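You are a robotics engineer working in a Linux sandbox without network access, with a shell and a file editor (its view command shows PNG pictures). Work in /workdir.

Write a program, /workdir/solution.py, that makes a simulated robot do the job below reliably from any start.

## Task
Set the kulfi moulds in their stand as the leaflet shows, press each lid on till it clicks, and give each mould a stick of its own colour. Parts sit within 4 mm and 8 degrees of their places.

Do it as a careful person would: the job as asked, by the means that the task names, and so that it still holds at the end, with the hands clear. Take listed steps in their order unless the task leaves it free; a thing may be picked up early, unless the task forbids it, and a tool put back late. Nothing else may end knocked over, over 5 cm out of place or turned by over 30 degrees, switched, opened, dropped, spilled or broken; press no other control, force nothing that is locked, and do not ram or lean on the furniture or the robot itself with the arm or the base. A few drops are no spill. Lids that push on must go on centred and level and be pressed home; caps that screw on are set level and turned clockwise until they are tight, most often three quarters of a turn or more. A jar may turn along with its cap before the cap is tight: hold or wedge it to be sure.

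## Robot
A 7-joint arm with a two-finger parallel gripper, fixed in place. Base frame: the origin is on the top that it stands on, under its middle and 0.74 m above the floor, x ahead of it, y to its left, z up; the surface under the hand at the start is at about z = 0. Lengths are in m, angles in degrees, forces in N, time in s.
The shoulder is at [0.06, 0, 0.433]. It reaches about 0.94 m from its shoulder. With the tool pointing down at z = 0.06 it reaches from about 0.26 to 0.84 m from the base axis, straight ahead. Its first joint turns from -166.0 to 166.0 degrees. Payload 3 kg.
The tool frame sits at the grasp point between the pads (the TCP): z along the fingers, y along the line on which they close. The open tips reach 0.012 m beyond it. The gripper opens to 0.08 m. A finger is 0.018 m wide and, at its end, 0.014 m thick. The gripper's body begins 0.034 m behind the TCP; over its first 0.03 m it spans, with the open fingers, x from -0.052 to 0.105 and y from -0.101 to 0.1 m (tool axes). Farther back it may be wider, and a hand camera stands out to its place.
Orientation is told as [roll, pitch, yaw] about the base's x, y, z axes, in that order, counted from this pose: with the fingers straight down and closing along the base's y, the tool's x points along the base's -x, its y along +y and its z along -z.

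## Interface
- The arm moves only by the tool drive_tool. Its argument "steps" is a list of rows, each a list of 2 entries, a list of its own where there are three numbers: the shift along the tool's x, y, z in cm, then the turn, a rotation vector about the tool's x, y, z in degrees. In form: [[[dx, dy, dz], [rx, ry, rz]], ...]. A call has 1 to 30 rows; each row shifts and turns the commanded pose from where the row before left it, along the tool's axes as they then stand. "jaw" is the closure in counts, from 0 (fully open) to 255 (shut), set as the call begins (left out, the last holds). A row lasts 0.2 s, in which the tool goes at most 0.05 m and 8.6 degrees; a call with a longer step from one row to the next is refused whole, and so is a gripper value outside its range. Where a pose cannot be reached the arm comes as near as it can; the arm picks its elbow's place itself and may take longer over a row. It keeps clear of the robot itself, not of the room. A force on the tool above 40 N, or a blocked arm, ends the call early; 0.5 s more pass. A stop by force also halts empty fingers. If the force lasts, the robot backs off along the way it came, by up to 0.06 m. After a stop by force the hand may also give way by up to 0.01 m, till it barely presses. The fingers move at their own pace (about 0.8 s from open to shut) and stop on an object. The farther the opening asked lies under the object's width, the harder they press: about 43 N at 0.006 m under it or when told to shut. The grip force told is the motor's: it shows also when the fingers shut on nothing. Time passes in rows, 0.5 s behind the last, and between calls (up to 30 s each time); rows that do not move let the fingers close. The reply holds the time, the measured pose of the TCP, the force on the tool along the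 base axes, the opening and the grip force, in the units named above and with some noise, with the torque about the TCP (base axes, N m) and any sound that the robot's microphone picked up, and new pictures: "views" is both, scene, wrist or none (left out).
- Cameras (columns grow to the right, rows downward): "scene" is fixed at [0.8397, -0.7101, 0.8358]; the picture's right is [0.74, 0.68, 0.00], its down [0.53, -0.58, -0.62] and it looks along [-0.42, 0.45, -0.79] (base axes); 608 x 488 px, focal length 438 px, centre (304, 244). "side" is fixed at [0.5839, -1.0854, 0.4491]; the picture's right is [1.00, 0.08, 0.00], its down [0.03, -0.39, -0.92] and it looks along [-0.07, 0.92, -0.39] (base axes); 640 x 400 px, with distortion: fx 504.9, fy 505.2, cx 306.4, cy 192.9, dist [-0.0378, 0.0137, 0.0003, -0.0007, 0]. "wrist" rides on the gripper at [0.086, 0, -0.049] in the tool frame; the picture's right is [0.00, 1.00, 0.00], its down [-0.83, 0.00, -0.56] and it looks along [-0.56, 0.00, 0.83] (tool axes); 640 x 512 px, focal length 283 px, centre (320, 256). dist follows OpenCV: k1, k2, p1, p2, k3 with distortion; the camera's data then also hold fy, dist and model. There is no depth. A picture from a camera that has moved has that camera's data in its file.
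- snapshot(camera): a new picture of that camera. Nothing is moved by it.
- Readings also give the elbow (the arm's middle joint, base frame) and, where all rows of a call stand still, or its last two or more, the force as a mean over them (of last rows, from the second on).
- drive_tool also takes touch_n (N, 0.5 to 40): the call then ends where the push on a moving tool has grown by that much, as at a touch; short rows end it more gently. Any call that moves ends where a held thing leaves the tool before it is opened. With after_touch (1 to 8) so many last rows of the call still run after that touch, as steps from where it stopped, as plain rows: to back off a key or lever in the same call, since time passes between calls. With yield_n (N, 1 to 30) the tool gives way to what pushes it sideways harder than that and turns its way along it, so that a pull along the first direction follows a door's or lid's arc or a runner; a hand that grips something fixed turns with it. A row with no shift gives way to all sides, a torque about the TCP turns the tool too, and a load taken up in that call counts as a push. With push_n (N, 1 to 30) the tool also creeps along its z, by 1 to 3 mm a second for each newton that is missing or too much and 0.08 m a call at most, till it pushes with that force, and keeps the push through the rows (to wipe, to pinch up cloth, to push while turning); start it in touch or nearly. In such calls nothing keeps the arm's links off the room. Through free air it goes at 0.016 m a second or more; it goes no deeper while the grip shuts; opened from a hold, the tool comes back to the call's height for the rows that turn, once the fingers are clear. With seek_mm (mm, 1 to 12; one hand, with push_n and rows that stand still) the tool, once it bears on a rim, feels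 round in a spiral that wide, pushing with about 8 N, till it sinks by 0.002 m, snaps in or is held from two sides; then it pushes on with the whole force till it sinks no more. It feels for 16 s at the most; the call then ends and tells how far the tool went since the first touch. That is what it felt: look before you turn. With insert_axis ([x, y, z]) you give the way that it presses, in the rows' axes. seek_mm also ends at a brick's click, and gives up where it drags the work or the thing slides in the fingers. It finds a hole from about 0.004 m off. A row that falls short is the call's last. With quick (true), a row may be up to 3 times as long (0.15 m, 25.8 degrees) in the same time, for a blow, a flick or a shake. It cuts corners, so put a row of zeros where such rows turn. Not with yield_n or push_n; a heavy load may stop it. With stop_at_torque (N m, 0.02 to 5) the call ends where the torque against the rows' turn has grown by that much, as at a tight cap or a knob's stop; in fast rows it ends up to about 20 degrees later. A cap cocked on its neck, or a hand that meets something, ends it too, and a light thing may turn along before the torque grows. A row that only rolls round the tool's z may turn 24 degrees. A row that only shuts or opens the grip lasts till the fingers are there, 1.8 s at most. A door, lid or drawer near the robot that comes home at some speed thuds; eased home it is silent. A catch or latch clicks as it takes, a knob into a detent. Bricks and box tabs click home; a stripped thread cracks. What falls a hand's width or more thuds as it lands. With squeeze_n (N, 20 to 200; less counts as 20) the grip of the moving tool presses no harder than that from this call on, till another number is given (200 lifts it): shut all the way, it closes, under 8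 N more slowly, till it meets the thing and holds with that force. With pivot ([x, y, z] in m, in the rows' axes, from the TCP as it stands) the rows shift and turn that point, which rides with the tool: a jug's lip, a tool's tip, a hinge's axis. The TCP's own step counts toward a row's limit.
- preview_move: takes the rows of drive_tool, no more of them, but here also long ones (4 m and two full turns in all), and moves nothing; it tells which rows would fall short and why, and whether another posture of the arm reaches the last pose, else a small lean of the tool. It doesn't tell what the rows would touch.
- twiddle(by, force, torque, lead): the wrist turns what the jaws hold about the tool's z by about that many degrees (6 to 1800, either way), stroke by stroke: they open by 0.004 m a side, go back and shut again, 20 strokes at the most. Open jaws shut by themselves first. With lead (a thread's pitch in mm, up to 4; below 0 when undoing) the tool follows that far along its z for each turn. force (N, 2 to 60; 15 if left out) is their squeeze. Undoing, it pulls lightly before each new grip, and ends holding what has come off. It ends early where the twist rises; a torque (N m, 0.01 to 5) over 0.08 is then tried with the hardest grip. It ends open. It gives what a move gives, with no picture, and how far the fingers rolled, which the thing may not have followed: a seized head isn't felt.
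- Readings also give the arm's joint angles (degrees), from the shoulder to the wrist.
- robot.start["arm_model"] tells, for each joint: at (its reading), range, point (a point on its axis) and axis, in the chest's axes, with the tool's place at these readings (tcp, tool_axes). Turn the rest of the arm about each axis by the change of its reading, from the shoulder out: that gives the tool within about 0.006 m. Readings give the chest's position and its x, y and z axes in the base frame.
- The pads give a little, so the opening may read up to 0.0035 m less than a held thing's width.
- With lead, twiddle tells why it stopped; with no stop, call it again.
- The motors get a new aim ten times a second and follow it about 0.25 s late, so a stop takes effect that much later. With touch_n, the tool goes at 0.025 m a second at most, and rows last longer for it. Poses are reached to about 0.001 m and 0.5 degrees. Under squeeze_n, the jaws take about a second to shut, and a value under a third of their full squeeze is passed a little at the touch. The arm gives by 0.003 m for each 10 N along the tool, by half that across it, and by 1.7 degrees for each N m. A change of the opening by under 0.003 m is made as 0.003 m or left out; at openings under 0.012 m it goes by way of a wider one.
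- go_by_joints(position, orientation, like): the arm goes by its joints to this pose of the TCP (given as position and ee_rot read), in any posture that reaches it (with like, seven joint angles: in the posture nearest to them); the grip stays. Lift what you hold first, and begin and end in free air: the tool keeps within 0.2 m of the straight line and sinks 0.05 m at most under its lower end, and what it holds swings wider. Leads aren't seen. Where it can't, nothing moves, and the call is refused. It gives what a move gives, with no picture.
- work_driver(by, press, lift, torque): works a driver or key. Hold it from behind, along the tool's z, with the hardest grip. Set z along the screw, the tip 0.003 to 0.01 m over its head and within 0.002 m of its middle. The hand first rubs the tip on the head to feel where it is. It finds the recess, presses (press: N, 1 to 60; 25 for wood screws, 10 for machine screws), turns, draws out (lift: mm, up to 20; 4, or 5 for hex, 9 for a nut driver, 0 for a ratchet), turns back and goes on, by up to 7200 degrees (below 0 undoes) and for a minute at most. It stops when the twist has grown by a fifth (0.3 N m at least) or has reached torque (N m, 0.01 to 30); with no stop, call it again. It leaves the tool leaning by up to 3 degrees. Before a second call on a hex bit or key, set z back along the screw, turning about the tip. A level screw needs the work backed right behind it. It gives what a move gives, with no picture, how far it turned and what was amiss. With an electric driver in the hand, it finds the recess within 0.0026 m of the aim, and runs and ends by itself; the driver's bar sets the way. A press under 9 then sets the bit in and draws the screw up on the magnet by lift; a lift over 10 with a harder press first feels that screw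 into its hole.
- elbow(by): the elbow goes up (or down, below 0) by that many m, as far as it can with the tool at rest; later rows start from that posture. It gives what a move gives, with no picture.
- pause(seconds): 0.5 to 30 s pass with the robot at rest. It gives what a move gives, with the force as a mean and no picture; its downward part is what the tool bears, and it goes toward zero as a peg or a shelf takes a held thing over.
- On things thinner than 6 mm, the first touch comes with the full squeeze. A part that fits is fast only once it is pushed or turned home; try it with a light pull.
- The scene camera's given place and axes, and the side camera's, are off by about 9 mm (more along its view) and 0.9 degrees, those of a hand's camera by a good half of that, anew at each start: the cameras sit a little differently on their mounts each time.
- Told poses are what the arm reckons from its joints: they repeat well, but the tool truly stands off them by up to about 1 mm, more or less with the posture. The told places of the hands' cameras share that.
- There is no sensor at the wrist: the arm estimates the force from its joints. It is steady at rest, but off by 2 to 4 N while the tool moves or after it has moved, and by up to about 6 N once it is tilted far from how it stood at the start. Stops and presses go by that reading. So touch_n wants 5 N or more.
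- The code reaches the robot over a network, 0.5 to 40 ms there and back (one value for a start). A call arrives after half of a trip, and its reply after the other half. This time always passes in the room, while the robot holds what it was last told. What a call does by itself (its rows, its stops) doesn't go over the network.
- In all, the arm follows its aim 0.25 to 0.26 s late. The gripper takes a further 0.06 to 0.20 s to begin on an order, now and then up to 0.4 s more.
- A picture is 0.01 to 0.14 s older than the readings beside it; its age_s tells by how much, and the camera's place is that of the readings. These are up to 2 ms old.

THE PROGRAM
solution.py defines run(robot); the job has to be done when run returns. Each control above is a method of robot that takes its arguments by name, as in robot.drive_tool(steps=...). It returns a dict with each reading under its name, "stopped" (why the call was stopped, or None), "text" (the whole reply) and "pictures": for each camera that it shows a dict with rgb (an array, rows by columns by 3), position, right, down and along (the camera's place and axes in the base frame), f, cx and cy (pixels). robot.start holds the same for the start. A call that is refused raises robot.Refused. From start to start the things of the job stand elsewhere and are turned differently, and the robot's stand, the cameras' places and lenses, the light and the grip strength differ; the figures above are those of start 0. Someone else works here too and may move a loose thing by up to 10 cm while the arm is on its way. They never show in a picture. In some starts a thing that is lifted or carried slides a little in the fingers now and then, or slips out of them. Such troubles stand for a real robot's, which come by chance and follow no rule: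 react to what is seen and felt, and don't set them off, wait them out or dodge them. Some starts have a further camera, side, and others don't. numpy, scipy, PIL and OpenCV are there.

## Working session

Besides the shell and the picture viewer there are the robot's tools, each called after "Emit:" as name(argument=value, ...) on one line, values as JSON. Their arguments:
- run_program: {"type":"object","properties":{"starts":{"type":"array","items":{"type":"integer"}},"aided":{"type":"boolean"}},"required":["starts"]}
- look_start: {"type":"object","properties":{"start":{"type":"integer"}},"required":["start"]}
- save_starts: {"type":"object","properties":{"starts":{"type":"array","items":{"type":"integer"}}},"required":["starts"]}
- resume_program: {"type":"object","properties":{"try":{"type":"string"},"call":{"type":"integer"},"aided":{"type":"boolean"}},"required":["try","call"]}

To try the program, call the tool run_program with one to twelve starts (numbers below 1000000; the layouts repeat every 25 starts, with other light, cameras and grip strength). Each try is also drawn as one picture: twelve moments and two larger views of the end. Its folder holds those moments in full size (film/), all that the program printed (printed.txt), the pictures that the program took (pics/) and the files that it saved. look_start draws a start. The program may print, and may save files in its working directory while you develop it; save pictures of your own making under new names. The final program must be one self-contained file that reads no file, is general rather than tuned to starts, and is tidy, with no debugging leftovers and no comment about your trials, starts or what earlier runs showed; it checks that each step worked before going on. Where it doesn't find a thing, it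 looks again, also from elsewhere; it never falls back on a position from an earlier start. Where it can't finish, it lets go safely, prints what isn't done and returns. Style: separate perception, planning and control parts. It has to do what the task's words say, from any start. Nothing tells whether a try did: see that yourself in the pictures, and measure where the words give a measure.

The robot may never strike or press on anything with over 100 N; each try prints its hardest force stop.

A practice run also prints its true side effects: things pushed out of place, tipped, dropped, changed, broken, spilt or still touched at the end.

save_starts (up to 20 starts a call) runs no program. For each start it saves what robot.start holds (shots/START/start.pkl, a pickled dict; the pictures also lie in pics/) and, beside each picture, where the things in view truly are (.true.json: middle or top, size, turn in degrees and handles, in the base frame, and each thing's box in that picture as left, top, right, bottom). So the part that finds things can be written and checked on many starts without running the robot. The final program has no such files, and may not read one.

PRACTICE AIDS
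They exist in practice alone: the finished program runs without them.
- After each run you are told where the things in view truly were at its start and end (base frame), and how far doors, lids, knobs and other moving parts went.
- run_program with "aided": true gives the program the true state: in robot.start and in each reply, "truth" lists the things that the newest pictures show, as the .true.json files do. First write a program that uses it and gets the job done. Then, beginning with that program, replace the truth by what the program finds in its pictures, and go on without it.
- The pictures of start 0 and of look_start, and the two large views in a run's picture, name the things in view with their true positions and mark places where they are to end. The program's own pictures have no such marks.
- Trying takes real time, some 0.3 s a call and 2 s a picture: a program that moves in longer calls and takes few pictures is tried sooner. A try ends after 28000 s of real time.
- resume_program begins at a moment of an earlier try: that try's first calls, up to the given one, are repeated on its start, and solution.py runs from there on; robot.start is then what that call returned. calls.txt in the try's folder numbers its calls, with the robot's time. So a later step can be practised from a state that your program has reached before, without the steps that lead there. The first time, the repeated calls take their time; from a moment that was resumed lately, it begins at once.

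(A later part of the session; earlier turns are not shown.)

View /workdir/view/a.png

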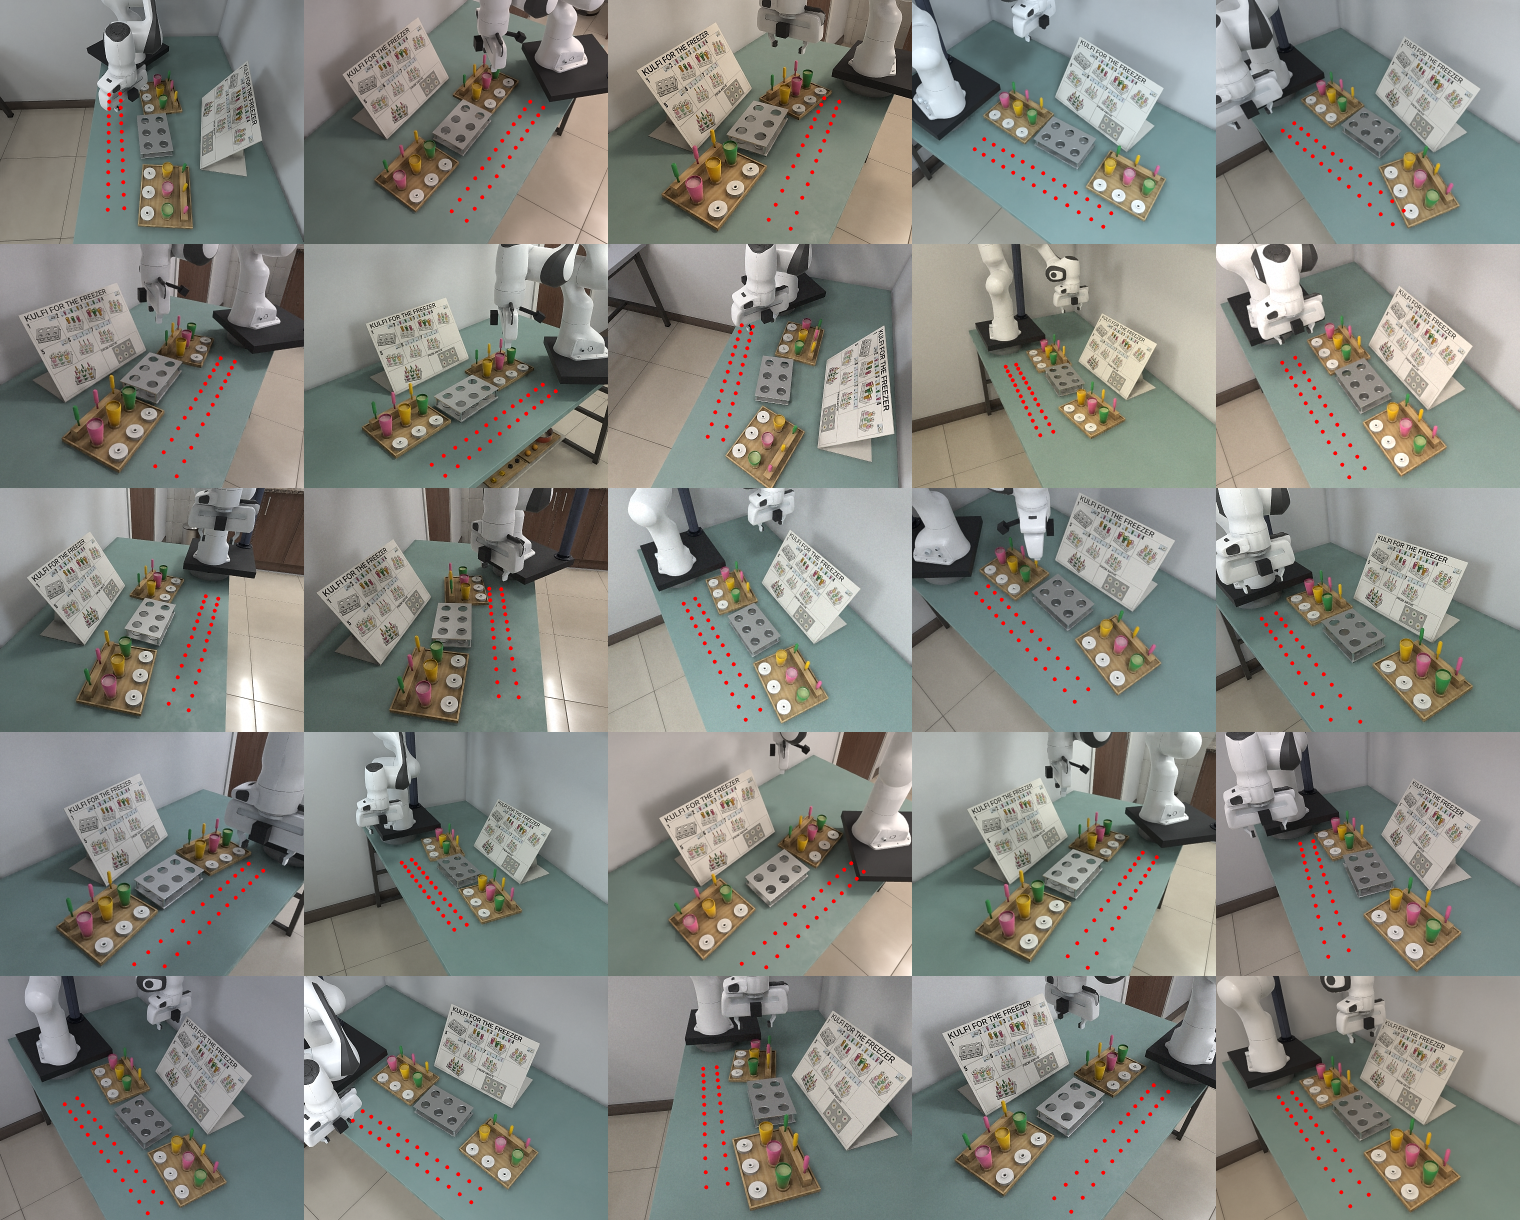

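```bash
cd /workdir && wc -l src/* && cat src/p0_head.py && cat src/p1_see.py
```

```text
  307 src/p0_head.py
  698 src/p1_see.py
  428 src/p2_plan.py
  120 src/p3_ctrl.py
  426 src/p4_job.py
 1979 total
"""Set the kulfi moulds in their stand as the leaflet shows, press a lid on each and add its stick.

Parts: the kit and its geometry, perception, planning, control, and the job itself.
Lengths are in metres, angles in degrees, places in the base frame unless said otherwise.
"""
import copy
from collections import Counter
from dataclasses import dataclass, field, replace
from itertools import islice

import cv2
import numpy as np
from scipy.optimize import least_squares
from scipy.spatial.transform import Rotation

# ======================================================================================
# The kit and its geometry
# ======================================================================================

COLOURS = ("pink", "yellow", "green")
UP = np.array([0.0, 0.0, 1.0])
TOOL_DOWN = np.diag([-1.0, 1.0, -1.0])
CAMERA_PLACE = np.array([0.086, 0.0, -0.049])

MOULD_HEIGHT, MOULD_RADIUS, MOULD_FOOT_RADIUS = 0.075, 0.0208, 0.0138
LID_HEIGHT, LID_RADIUS, LID_ROOF, BOSS_HEIGHT, BOSS_RADIUS = 0.012, 0.0247, 0.003, 0.004, 0.0088
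STICK_LENGTH, HANDLE_LENGTH, HANDLE_RADIUS, SHAFT_RADIUS = 0.104, 0.044, 0.006, 0.0028
HEIGHT = {"mould": MOULD_HEIGHT, "lid": LID_HEIGHT, "stick": STICK_LENGTH}
RADIUS = {"mould": MOULD_RADIUS, "lid": LID_RADIUS, "stick": HANDLE_RADIUS}

STAND_HALF, STAND_TOP, STAND_FLOOR = np.array([0.105, 0.070]), 0.048, 0.008
HOLE_RADIUS, HOLE_PITCH = 0.0191, 0.068
TRAY_FLOOR, TRAY_RIM, TRAY_BAR, TRAY_WALL = 0.008, 0.014, 0.044, 0.0055
TRAY_LOW, TRAY_HIGH = np.array([-0.12, -0.1]), np.array([0.12, 0.093])
TRAY_PITCH, LID_ROW, STICK_ROW = 0.078, -0.070, 0.062
PLATE_LOW, PLATE_HIGH = (-0.3, -0.22, 0.072), (0.151, 0.22, 0.10)
SHEET_WIDTH, SHEET_HEIGHT, SHEET_SLOPE = 0.42, 0.297, 60.0


def turn(axis, angle):
    return Rotation.from_euler(axis, angle, degrees=True).as_matrix()


def unit(vector):
    return vector / np.linalg.norm(vector, axis=-1, keepdims=True)


def dot(a, b):
    return (a * b).sum(-1)


def azimuth(vector):
    return float(np.degrees(np.arctan2(vector[1], vector[0])))


def wrap(angle):
    return (angle + 180.0) % 360.0 - 180.0


def axes_along(axis):
    """The axes that the least rotation of the vertical onto this direction gives; there may be many at once."""
    level = np.hypot(axis[..., 0], axis[..., 1]) + 1e-12
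    hinge = np.cross(UP, axis + [1e-12, 0.0, 0.0]) / level[..., None]
    return Rotation.from_rotvec(hinge * np.arctan2(level, axis[..., 2])[..., None]).as_matrix()


def tilt_of(direction):
    return float(np.degrees(np.arccos(np.clip(direction[2], -1, 1))))


def at_height(point, z):
    return np.array([point[0], point[1], z])


def apart(a, b):
    """The distance of two places as seen from above."""
    return float(np.hypot(a[0] - b[0], a[1] - b[1]))


@dataclass
class Pose:
    """A frame: its origin, and its axes as columns."""
    p: np.ndarray
    R: np.ndarray

    def outward(self, points):
        return self.p + np.asarray(points, float) @ self.R.T

    def inward(self, points):
        return (np.asarray(points, float) - self.p) @ self.R

    def then(self, inner):
        """The frame that stands at inner within this one."""
        return Pose(self.outward(inner.p), self.R @ inner.R)

    def inverse(self):
        return Pose(-self.p @ self.R, self.R.T)

    def shifted(self, shift):
        return Pose(self.p + shift, self.R)

    def raised(self, height):
        return self.shifted(height * UP)

    @property
    def yaw(self):
        return azimuth(self.R[:, 0])


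ORIGIN = Pose(np.zeros(3), np.eye(3))


def angle_between(a, b):
    return float(np.degrees(Rotation.from_matrix(a.R.T @ b.R).magnitude()))


def on_bench(place, yaw):
    return Pose(at_height(place, 0.0), turn("z", yaw))


def tool_axes(heading, lean=0.0):
    """Fingers down, closing across the heading, their tips leaning ahead; the camera is behind."""
    return turn("z", heading) @ turn("y", -lean) @ TOOL_DOWN


def told_pose(reading):
    return Pose(np.array(reading["position"], float), turn("xyz", reading["ee_rot"]) @ TOOL_DOWN)


@dataclass(eq=False)
class Part:
    """A mould, lid or stick: the middle of its upper face (a lid's without the boss), and its axes, z upward.

    While a pose is searched for, top and axes may hold many at once.
    """
    kind: str
    colour: str
    top: np.ndarray
    axes: np.ndarray = field(default_factory=lambda: np.eye(3))
    doubtful: bool = False

    @property
    def frame(self):
        return Pose(self.top, self.axes)

    @property
    def middle(self):
        return self.top - self.axes[..., 2] * HEIGHT[self.kind] / 2

    @property
    def tilt(self):
        return tilt_of(self.axes[:, 2])

    @property
    def points(self):
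        return self.frame.outward(part_points(self.kind))

    def moved(self, shift):
        return replace(self, top=self.top + shift)

    def laid(self, middle, axis):
        return replace(self, top=middle + axis * HEIGHT[self.kind] / 2, axes=axes_along(axis))

    def __str__(self):
        return f"{self.colour} {self.kind}"


@dataclass
class Hold:
    """A part in the fingers: its top in the tool's frame, and the lean and roll of the tool against it."""
    part: Part
    top: np.ndarray
    lean: float
    roll: float = 0.0

    @property
    def frame(self):
        return Pose(self.top, tool_axes(0.0, self.lean).T @ turn("x", self.roll))

    def carried(self, tool):
        """The part where it is with the tool at this pose."""
        frame = tool.then(self.frame)
        return replace(self.part, top=frame.p, axes=frame.R)

    def tool_pose(self, top, heading):
        """Where the tool has to be for the part to stand upright with its top here."""
        return Pose(top, turn("z", heading)).then(self.frame.inverse())


@dataclass(eq=False)
class Socket:
    """One place in the stand; row 0 is the back row, column 0 the left one."""
    row: int
    column: int
    colour: str = None
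    parts: dict = field(default_factory=dict)
    clicked: bool = False

    @property
    def uppermost(self):
        return next(reversed(self.parts.values()), None)

    @property
    def due(self):
        return next((kind for kind in HEIGHT if kind not in self.parts), None)

    def colour_of(self, kind):
        return "white" if kind == "lid" else self.colour

    def takes(self, part):
        return part.kind == self.due and part.colour == self.colour_of(part.kind)

    @property
    def local(self):
        return np.array([self.column - 1.0, 0.5 - self.row, 0.0]) * HOLE_PITCH

    def __str__(self):
        return f"{('back', 'front')[self.row]} {('left', 'middle', 'right')[self.column]} place"


@dataclass
class Bench:
    """What is known of the things. The y axes of stand, trays and leaflet point to the back."""
    stand: Pose = None
    leaflet: Pose = None
    trays: list = field(default_factory=list)
    loose: list = field(default_factory=list)
    sockets: list = field(default_factory=list)
    attempts: list = field(default_factory=list)

    def parts(self):
        return self.loose + self.placed()

    def placed(self):
        return [part for socket in self.sockets for part in socket.parts.values()]

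    def grips_tried(self, part):
        return [grip for top, grip in self.attempts if np.linalg.norm(top - part.top) < 0.008]

    def lacking(self, held=None):
        """The kinds and colours of which fewer loose parts are known for sure than the places still need."""
        wanted = Counter((kind, socket.colour_of(kind)) for socket in self.sockets for kind in HEIGHT
                         if kind not in socket.parts)
        known = [part for part in self.loose if not part.doubtful] + ([held] if held else [])
        return list(wanted - Counter((part.kind, part.colour) for part in known))

    def move_stand(self, stand):
        for part in self.placed():
            part.top = stand.outward(self.stand.inward(part.top))
        self.stand = stand
        return self


def hull_points(low, high, low_end=None, high_end=None, spacing=0.006):
    """Points on a block whose (x, y) bounds go from low..high to low_end..high_end along z."""
    counts = [int(np.ceil(abs(b - a) / spacing)) + 1 for a, b in zip(low, high)]
    grid = np.stack(np.meshgrid(*[np.linspace(0, 1, n) for n in counts]), -1).reshape(-1, 3)
    grid = grid[((grid == 0) | (grid == 1)).any(1)]
    start, stop = np.tile(low, (len(grid), 1)), np.tile(high, (len(grid), 1))
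    if low_end is not None:
        start[:, :2] += grid[:, 2:] * np.subtract(low_end, low[:2])
        stop[:, :2] += grid[:, 2:] * np.subtract(high_end, high[:2])
    return start + grid * (stop - start)


def ring_points(radius, heights, count=24):
    angles = np.linspace(0, 2 * np.pi, count, endpoint=False)
    return np.concatenate([np.c_[r * np.cos(angles), r * np.sin(angles), np.full(count, z)]
                           for r, z in np.broadcast(radius, heights)])


FINGER_TIP, FINGER_HALF_WIDTH, FULL_OPENING = 0.012, 0.009, 0.08
HAND_BODY = np.concatenate([
    hull_points((-0.029, -0.103, -0.115), (0.029, 0.103, -0.034), (-0.019, -0.101), (0.019, 0.101), 0.009),
    hull_points((-0.052, -0.017, -0.082), (-0.030, 0.017, -0.043), spacing=0.009),
    hull_points((-0.013, -0.014, -0.013), (0.013, 0.014, 0.013), spacing=0.009) @ turn("y", -34).T
    + [0.089, 0.0, -0.062],
    np.linspace([0.03, 0.0, -0.098], [0.08, 0.0, -0.070], 7),
    ring_points(0.046, np.arange(-0.24, -0.10, 0.02))])
FINGER = np.concatenate([
    hull_points((-0.009, 0.0, -0.007), (0.009, 0.014, FINGER_TIP), (-0.009, 0.0), (0.009, 0.012), 0.005),
    hull_points((-0.0105, 0.008, -0.027), (0.0105, 0.026, -0.007), (-0.009, 0.0), (0.009, 0.014), 0.007)])


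def finger_points(opening):
    finger = FINGER + [0.0, opening / 2, 0.0]
    return np.concatenate([finger, finger * [1, -1, 1]])


def part_points(kind):
    """Points on a part, counted from its top."""
    if kind == "mould":
        return ring_points(np.linspace(MOULD_RADIUS, MOULD_FOOT_RADIUS, 6), np.linspace(0, -MOULD_HEIGHT, 6), 16)
    if kind == "lid":
        return ring_points(LID_RADIUS, [0.0, -LID_HEIGHT])
    heights = np.linspace(0, -STICK_LENGTH, 13)
    return ring_points(np.where(heights > -HANDLE_LENGTH, HANDLE_RADIUS, SHAFT_RADIUS), heights, 8)


def sheet_frame(leaflet):
    """The leaflet's face: the origin in the middle of its lower edge, y up the slope."""
    return Pose(leaflet.p, leaflet.R @ turn("x", SHEET_SLOPE))


class Trouble(Exception):
    """A step did not work."""



# ======================================================================================
# Perception: pictures and edges
# ======================================================================================

FINGER_LINK = hull_points((-0.012, 0.016, -0.040), (0.012, 0.044, -0.012), (-0.010, 0.003), (0.010, 0.020), 0.03)
PLATE = hull_points(PLATE_LOW, PLATE_HIGH, spacing=0.01)
WORKSPACE, STEEP = 1.05, 0.5


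def ramp(value, zero, one):
    return np.clip((value - zero) / (one - zero), 0.0, 1.0)


def edge_weight(length):
    return np.sqrt(np.minimum(length / 3, 1))


def small_move(values):
    """The frame for a shift and a rotation vector."""
    return Pose(np.array(values[:3], float), Rotation.from_rotvec(values[3:6], degrees=True).as_matrix())


def paint_maps(image):
    """For each colour of the kit, how well each pixel has it."""
    hue, saturation, value = cv2.split(cv2.cvtColor(image / 255, cv2.COLOR_RGB2HSV))
    lit = ramp(value, 0.04, 0.10)
    return {"pink": ramp(np.abs(wrap(hue - 345)), 32, 22) * ramp(saturation, 0.15, 0.23) * lit,
            "yellow": ramp(np.abs(wrap(hue - 46)), 15, 10) * ramp(saturation, 0.52, 0.62) * lit,
            "green": ramp(np.abs(wrap(hue - 102)), 52, 42) * ramp(saturation, 0.20, 0.29) * lit,
            "white": ramp(saturation, 0.28, 0.18) * ramp(value, 0.15, 0.25)}


class View:
    """A picture of the wrist camera. Curves are arrays of short segments, of shape (..., count, 2, 3)."""

    def __init__(self, reading, mount_error):
        picture = reading["pictures"]["wrist"]
        self.image = cv2.GaussianBlur(picture["rgb"].astype(np.float32), (0, 0), 0.7)
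        self.focal, self.centre = picture["f"], np.array([picture["cx"], picture["cy"]]) - 0.5
        self.tool = told_pose(reading)
        axes = np.array([picture["right"], picture["down"], picture["along"]], float).T
        self.told = Pose(self.tool.outward(CAMERA_PLACE), Rotation.from_matrix(axes).as_matrix())
        self.camera = self.told.then(mount_error)
        self.paint = paint_maps(self.image)
        self.grains = {}
        self.free = np.zeros(self.image.shape[:2], np.float32)
        self.free[3:-12, 3:-3] = 1
        for side in (1, -1):
            for piece in (FINGER[FINGER[:, 2] > -0.008], FINGER_LINK):
                self.cover(self.tool.outward((piece + [0.0, reading["width"] / 2, 0.0]) * [1, side, 1]))

    def project(self, points):
        local = self.camera.inward(points)
        return local[..., :2] / np.maximum(local[..., 2:], 1e-3) * self.focal + self.centre

    def cover(self, points):
        """Leave out the pixels that a convex thing hides."""
        points = points[self.camera.inward(points)[:, 2] > 0.005]
        if len(points):
            hull = cv2.convexHull(np.round(self.project(points)).astype(np.int32))
            cv2.fillConvexPoly(self.free, hull, 0)
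            cv2.polylines(self.free, [hull], True, 0, 5)

    def less(self, things):
        view = copy.copy(self)
        view.free = self.free.copy()
        for points in things:
            view.cover(points)
        return view

    def behind(self, things, place):
        """This view less what is hidden by those of the things that are nearer or higher than the place."""
        return self.less(points for points in things if points[:, 2].mean() > place[2]
                         or apart(points.mean(0), self.camera.p) < apart(place, self.camera.p) - 0.01)

    def places(self, height, step, reach):
        """The points at a height that a grid of pixels shows, as far as they are near and seen from above."""
        rows, columns = np.mgrid[0:self.free.shape[0]:step, 0:self.free.shape[1]:step].reshape(2, -1)
        rays = np.c_[(np.c_[columns, rows] - self.centre) / self.focal, np.ones(len(rows))] @ self.camera.R.T
        rays = rays[(unit(rays)[:, 2] < min(-STEEP, (height - self.camera.p[2]) / reach)) & (height < self.camera.p[2])]
        points = self.camera.p + rays * ((height - self.camera.p[2]) / rays[:, 2:])
        return points[np.hypot(points[:, 0], points[:, 1]) < WORKSPACE]

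    @staticmethod
    def sample(layer, pixels):
        """A layer's values between its pixels, and zero outside."""
        flat = np.clip(pixels, -9, 9999).reshape(-1, 2).astype(np.float32)
        padded = np.concatenate([flat, np.zeros((1024 - len(flat) % 1024, 2), np.float32)]).reshape(-1, 1024, 2)
< truncated lines 405-713 >
...inalg.norm(part.top - view.camera.p) < SIGHT


def take_stock(bench, view):
    """Bring the list of loose parts in line with a view."""
    for part in [part for part in bench.loose if plain_to_see(view, bench, part)]:
        top = locate([view], bench, part)
        if top is None:
            bench.loose.remove(part)
        else:
            part.top = top
    for part in find_parts(view, bench):
        if all(np.linalg.norm(part.top - other.top) > RADIUS[part.kind] for other in bench.parts()):
            bench.loose.append(part)


def refine_freely(views, part):
    def posed(values):
        return part.laid(part.middle + values[:3], unit(part.axes @ [values[3], values[4], 1.0]))
    return posed(fit_edges(views, lambda values, view: outline(view, posed(values), True), np.zeros(5),
                           [0.005, 0.005, 0.005, 0.15, 0.15]))


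def likely_poses(views, part, centre, radius):
    """Middles and axes, drawn at random, for which at least two views show the part's colour along it."""
    def painted(points):
        shares = [view.sample(view.paint[part.colour] * view.free, view.project(points)) for view in views]
        return np.sort(shares, 0)[-2:].min(0)

    draw = np.random.default_rng(0)
    middles = draw.uniform(at_height(centre - radius, 0.003), at_height(centre + radius, 0.125), (1000000, 3))
    middles = middles[painted(middles) > 0.5]
    if not len(middles):
        return middles, middles
    middles, axes = draw.choice(middles, 400000), unit(draw.normal(size=(400000, 3)))
    first, second = (axes,) * 2 if part.kind != "lid" else np.moveaxis(axes_along(axes), -1, 0)[:2]
    reach = max(0.45 * HEIGHT[part.kind], 0.8 * RADIUS[part.kind])
    paint = sum(painted(middles + side * reach * way) for way in (first, second) for side in (-1, 1))
    best = np.argsort(-paint.round(1), kind="stable")[:DRAWS[part.kind]]
    return middles[best], axes[best]


def find_stray(views, bench, part, centre, radius, leniency=0.0):
    """The part, in any pose about a centre, as views from several sides show it, or None.

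    Many poses are tried, and the best breed new ones ever closer to themselves.
    """
    def rated(poses, blur):
        return np.mean([likeness(view, poses, blur, whole=True) for view in views], 0)

    alike = [other for other in bench.parts() if other.colour == part.colour and not other.doubtful]
    views, draw = [uncluttered(view, bench, alike) for view in views], np.random.default_rng(0)
    middles, axes = likely_poses(views, part, centre, radius)
    if not len(middles):
        return None
    for blur, shift, tip in ((3.5, 0.004, 0.1), (3.0, 0.003, 0.07), (2.0, 0.002, 0.05), (1.5, 0.001, 0.03), (1.5, 0, 0)):
        scores = np.concatenate([rated(part.laid(middles[k:k + 5000], axes[k:k + 5000]), blur)
                                 for k in range(0, len(axes), 5000)])
        parents = peaks(np.c_[middles, 0.03 * axes], scores, shift + 0.002, -1.0, 100)
        middles, axes = np.repeat(middles[parents], 30, 0), np.repeat(axes[parents], 30, 0)
        child = (np.arange(len(axes)) % 30 > 0)[:, None]
        middles = middles + child * draw.normal(size=axes.shape) * shift
        axes = unit(axes + child * draw.normal(size=axes.shape) * tip * (2.5 if part.kind == "lid" else 1))
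        axes[1::30] *= -1
    best = max((refine_freely(views, part.laid(middles[k], axes[k])) for k in range(0, min(len(axes), 120), 30)),
               key=lambda fit: rated(fit, 1.0))
    if rated(best, 1.0) < STRAY[part.kind] * (1 - leniency):
        return None
    return best.laid(best.middle, UP) if best.tilt < UPRIGHT else best


def tray_slots(kind):
    return [(k * TRAY_PITCH, {"lid": LID_ROW, "mould": 0.0, "stick": STICK_ROW}[kind], 0.0) for k in (-1, 0, 1)]


def astray(bench, part):
    """Whether a loose part is anywhere else than upright in its row on a tray."""
    slots = [slot for tray in bench.trays for slot in tray.outward(tray_slots(part.kind))]
    return part.tilt > UPRIGHT or all(apart(part.top, slot) > 0.012 for slot in slots)


def find_trays(bench):
    """The trays' poses, from the rows in which the loose parts stand."""
    places = np.array([part.top[:2] for part in bench.loose]).reshape(-1, 2)
    slots = np.array([tray_slots(part.kind) for part in bench.loose])

    def misfit(values):
        gaps = on_bench(values, values[2]).outward(slots)[..., :2] - places[:, None]
        return gaps[np.arange(len(gaps)), dot(gaps, gaps).argmin(1)] / 0.005

    def members(values):
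        return np.exp(-dot(misfit(values), misfit(values)) / 4).sum()

    trays = []
    guesses = [(*(place - (turn("z", yaw) @ slot)[:2]), yaw) for place, own in zip(places, slots) for slot in own
               for yaw in bench.stand.yaw + np.arange(-45, 46, 3)]
    for guess in sorted(guesses, key=members, reverse=True):
        if members(guess) > 2.2 and all(apart(guess, tray.p) > 0.25 for tray in trays):
            fit = least_squares(lambda values: misfit(values).ravel(), guess, loss="arctan", x_scale=[0.005, 0.005, 2])
            trays.append(on_bench(fit.x, fit.x[2]))
    return trays


def find_held(view, hold):
    """How a part now sits in the fingers, or None. It may have slid down; other changes need clear evidence."""
    def held(values):
        return Hold(hold.part, values[:3], *values[3:])

    def model(values, _):
        return outline(view, held(values).carried(view.tool), True)

    def likeliest(tilt, shifts):
        part = replace(hold, lean=hold.lean + tilt).carried(view.tool).moved(shifts @ view.tool.R.T)
        scores = view.support(outline(view, part, True), 1.5) - 3 * np.linalg.norm(shifts, axis=1) - 0.003 * abs(tilt)
        return scores.max(), *(hold.top + shifts[scores.argmax()]), hold.lean + tilt, hold.roll

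    def rated(guess, spread, handicap):
        values = fit_edges([view], model, guess, spread, (3.0, 2.0, 1.5))
        return view.snugness(model(values, view)) - handicap, held(values)

    tight, loose = [0.0002, 0.0002, 0.0005, 0.25, 0.25], [0.002, 0.0004, 0.002, 1.0, 1.0]
    slides = np.outer(np.arange(-0.002, 0.025, 0.0005), view.tool.R.T @ -UP)
    fits = [rated(likeliest(0, slides)[1:], tight, 0.0)]
    if fits[0][0] < 0.7:
        shifts = np.mgrid[-12:13, 0:1, -12:25].reshape(3, -1).T * 0.001
        guesses = sorted((likeliest(tilt, shifts) for tilt in range(-30, 31, 3)), reverse=True)
        fits += [rated(guess[1:], loose, 0.15) for guess in guesses[:5]]
    score, best = max(fits, key=lambda fit: fit[0])
    return best if score > HELD else None


# ======================================================================================
# Perception: the stand and the leaflet
# ======================================================================================

def socket_ring(socket):
    """The middle, in the stand's frame, and the radius of the uppermost ring that a place shows."""
    for kind in ("lid", "mould"):
        if kind in socket.parts:
            return at_height(socket.local, socket.parts[kind].top[2]), RADIUS[kind]
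    return at_height(socket.local, STAND_TOP), HOLE_RADIUS


def stand_curves(sockets):
    return np.concatenate([rectangle(-STAND_HALF, STAND_HALF, STAND_TOP)]
                          + [middle + arc(radius, 0.0, count=16) for middle, radius in map(socket_ring, sockets)])


def fit_stand(views, sockets, stand):
    curves = stand_curves(sockets)
    values = fit_edges(views, lambda values, _: on_bench(values, values[2]).outward(curves),
                       [*stand.p[:2], stand.yaw], [0.01, 0.01, 5.0])
    return on_bench(values, values[2])


def stand_view(view, bench):
    """The view less what the parts hide of the stand's top."""
    return view.behind(hulls(bench.loose), at_height(bench.stand.p, STAND_TOP)).less(hulls(bench.placed(), STAND_TOP))


def stand_evidence(view, bench):
    """How well a view bears out the stand's edges and its places; one of these may be hidden or changed."""
    bare, scores = stand_view(view, bench), []
    for socket in bench.sockets:
        part = socket.uppermost
        hole = bench.stand.outward(at_height(socket.local, STAND_TOP) + arc(HOLE_RADIUS, 0.0))
        if part is not None:
            scores.append(likeness(among(view, bench, part), part, 2.0, True))
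        else:
            covered = view.in_sight(hole) - bare.in_sight(hole) > 0.65
            scores.append(NEW if covered else bare.support(hole, 1.5, 0.35))
    edges = bare.support(bench.stand.outward(rectangle(-STAND_HALF, STAND_HALF, STAND_TOP)), 1.5, 0.5)
    return (edges + sorted(scores)[1] + np.mean(scores)) / 3


def guess_stands(view, bench):
    """Likely poses of the stand: each ring in the picture is tried as each of its places."""
    curves, rings, guesses = stand_curves(bench.sockets), {}, []
    yaws = range(0, 180, 2) if bench.stand is None else bench.stand.yaw + np.arange(-60, 61, 2)
    for middle, radius in map(socket_ring, bench.sockets):
        if radius not in rings:
            places = view.places(middle[2], 2, 0.9)
            if bench.stand is not None:
                places = places[np.linalg.norm(places - bench.stand.p, axis=1) < 0.25]
            scores = view.support(places[:, None, None] + arc(radius, 0.0, count=12), 1.5, 0.8)
            rings[radius] = places[peaks(places, scores, radius, 0.2, 40)]
        for yaw in yaws if len(rings[radius]) else ():
            origins = rings[radius] - turn("z", yaw) @ middle
            scores = view.support(origins[:, None, None] + curves @ turn("z", yaw).T, 1.5, 0.7)
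            guesses += [(scores[index], *origins[index][:2], yaw) for index in peaks(origins, scores, 0.02, 0.1, 2)]
    guesses = np.reshape(guesses, (-1, 4))
    stands = [on_bench(guesses[index, 1:], guesses[index, 3])
              for index in peaks(guesses[:, 1:] * [1, 1, 0.002], guesses[:, 0], 0.01, 0.1, 5)]
    return stands if bench.stand is None else stands + [bench.stand]


def find_stand(view, bench):
    """The stand's pose, or None."""
    stands = [fit_stand([view], bench.sockets, stand) for stand in guess_stands(view, bench)]
    scores = [stand_evidence(view, copy.deepcopy(bench).move_stand(stand)) for stand in stands]
    return stands[np.argmax(scores)] if stands and max(scores) > NEW else None


def confirm_stand(view, bench):
    """The stand's pose if the view shows it about where it was thought to be, or None."""
    view = stand_view(view, bench)
    empty = [Socket(socket.row, socket.column) for socket in bench.sockets]
    stand = fit_stand([view], empty, bench.stand)
    return stand if view.support(stand.outward(stand_curves(empty)), 1.5, 0.15) > NEW else None


def calibrate(views, bench):
    """The stand's pose and the error of the camera's mount, from views of the empty stand from all sides."""
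    curves, spread = stand_curves(bench.sockets), np.array([0.05, 0.05, 20.0, 0.005, 0.005, 0.009, 0.7, 0.7, 0.7])

    def model(values, view):
        true_camera = view.told.then(small_move(values[3:]))
        return view.camera.outward(true_camera.inward(on_bench(values, values[2]).outward(curves)))

    def fitting(values, view):
        return view.support(model(values, view), 1.5, 0.7)

    def unshifted(stand):
        return np.r_[stand.p[:2], stand.yaw, np.zeros(6)]

    seen = []
    for view in views:
        fits = [fit_edges([view], model, unshifted(stand), spread, (8.0, 5.0, 3.0, 1.5))
                for stand in guess_stands(view, bench)]
        best = max(fits, key=lambda values: fitting(values, view))
        if fitting(best, view) > NEW:
            seen.append((view, view.project(model(best, view))))
    guess = unshifted(bench.stand)

    def misfit(change):
        gaps = [view.project(model(guess + change * spread, view)) - pixels for view, pixels in seen]
        return np.concatenate([np.ravel(gaps) / 2, change])

    guess = guess + least_squares(misfit, np.zeros(9), loss="soft_l1").x * spread
    values = fit_edges(views, model, guess, spread, (3.0, 2.0, 1.5))
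    if len(views) < 3 or min(fitting(values, view) for view in views) < NEW:
        raise Trouble("the views of the stand do not agree")
    return on_bench(values, values[2]), small_move(values[3:])


PLAN_MIDDLE, PLAN_HALF = np.array([0.1008, 0.0454, 0.0]), np.array([0.0519, 0.0345])
PLAN_SCALE, DISC_RADIUS, DOT_RADIUS = 0.488, 0.0115, 0.0018


def plan_curves(sockets):
    """The leaflet's drawing of the stand from above, in the sheet's frame."""
    return PLAN_MIDDLE + np.concatenate([rectangle(-PLAN_HALF, PLAN_HALF, count=6)]
                                        + [PLAN_SCALE * s.local + arc(DISC_RADIUS, 0.0, count=8) for s in sockets])


def sheet_curves(sockets):
    edges = rectangle((-SHEET_WIDTH / 2, 0.0), (SHEET_WIDTH / 2, SHEET_HEIGHT), count=8)
    return np.concatenate([edges[edges[:, :, 1].max(1) < SHEET_HEIGHT / 2], plan_curves(sockets)])


def find_leaflet(view, sockets, stand):
    """The score and the pose that fit best for a leaflet behind the stand."""
    curves, found = sheet_curves(sockets), []
    grid = np.mgrid[-0.2:0.2:0.005, 0.12:0.42:0.005, 0:1].reshape(3, -1).T
    origins = stand.outward(grid)
    for yaw in stand.yaw + np.arange(-39, 40, 3):
        turned = sheet_frame(on_bench((0.0, 0.0), yaw)).outward(curves)
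        scores = view.support(origins[:, None, None] + turned, 2.0, 0.8)
        found += [(scores[index], *origins[index][:2], yaw) for index in peaks(origins, scores, 0.02, 0.1, 2)]

    def model(values, _):
        return sheet_frame(on_bench(values, values[2])).outward(curves)

    fits = [fit_edges([view], model, guess[1:], [0.02, 0.02, 5.0]) for guess in sorted(found, reverse=True)[:6]]
    rated = [(view.support(model(values, view), 1.0, 0.8), on_bench(values, values[2])) for values in fits]
    return max(rated, key=lambda entry: entry[0], default=(0.0, None))


def read_leaflet(view, sockets, leaflet):
    """The colour that the leaflet's plan shows in each place, or None if it isn't clear."""
    curves = plan_curves(sockets)

    def sheet(values):
        return sheet_frame(leaflet).then(small_move(values))

    values = fit_edges([view], lambda values, _: sheet(values).outward(curves), np.zeros(6),
                       [0.01, 0.01, 0.005, 2.0, 2.0, 2.0], (6.0, 4.0, 2.5, 1.5))
    if view.support(sheet(values).outward(curves), 1.0, 1.0) < SURE:
        return None
    colours = []
    for socket in sockets:
        spot, paper = (view.sample(view.image, view.project(sheet(values).outward(
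            PLAN_MIDDLE + PLAN_SCALE * socket.local + ring_points(radius, [0.0])))).mean(0)
            for radius in (DOT_RADIUS / 2, 0.75 * DISC_RADIUS))
        hue, saturation, _ = cv2.cvtColor(np.float32([[spot / paper]]), cv2.COLOR_RGB2HSV)[0, 0]
        misses = [abs(wrap(hue - own)) for own in (338, 45, 125)]
        if saturation < 0.12 or min(misses) > 35:
            return None
        colours.append(COLOURS[int(np.argmin(misses))])
    return colours
```

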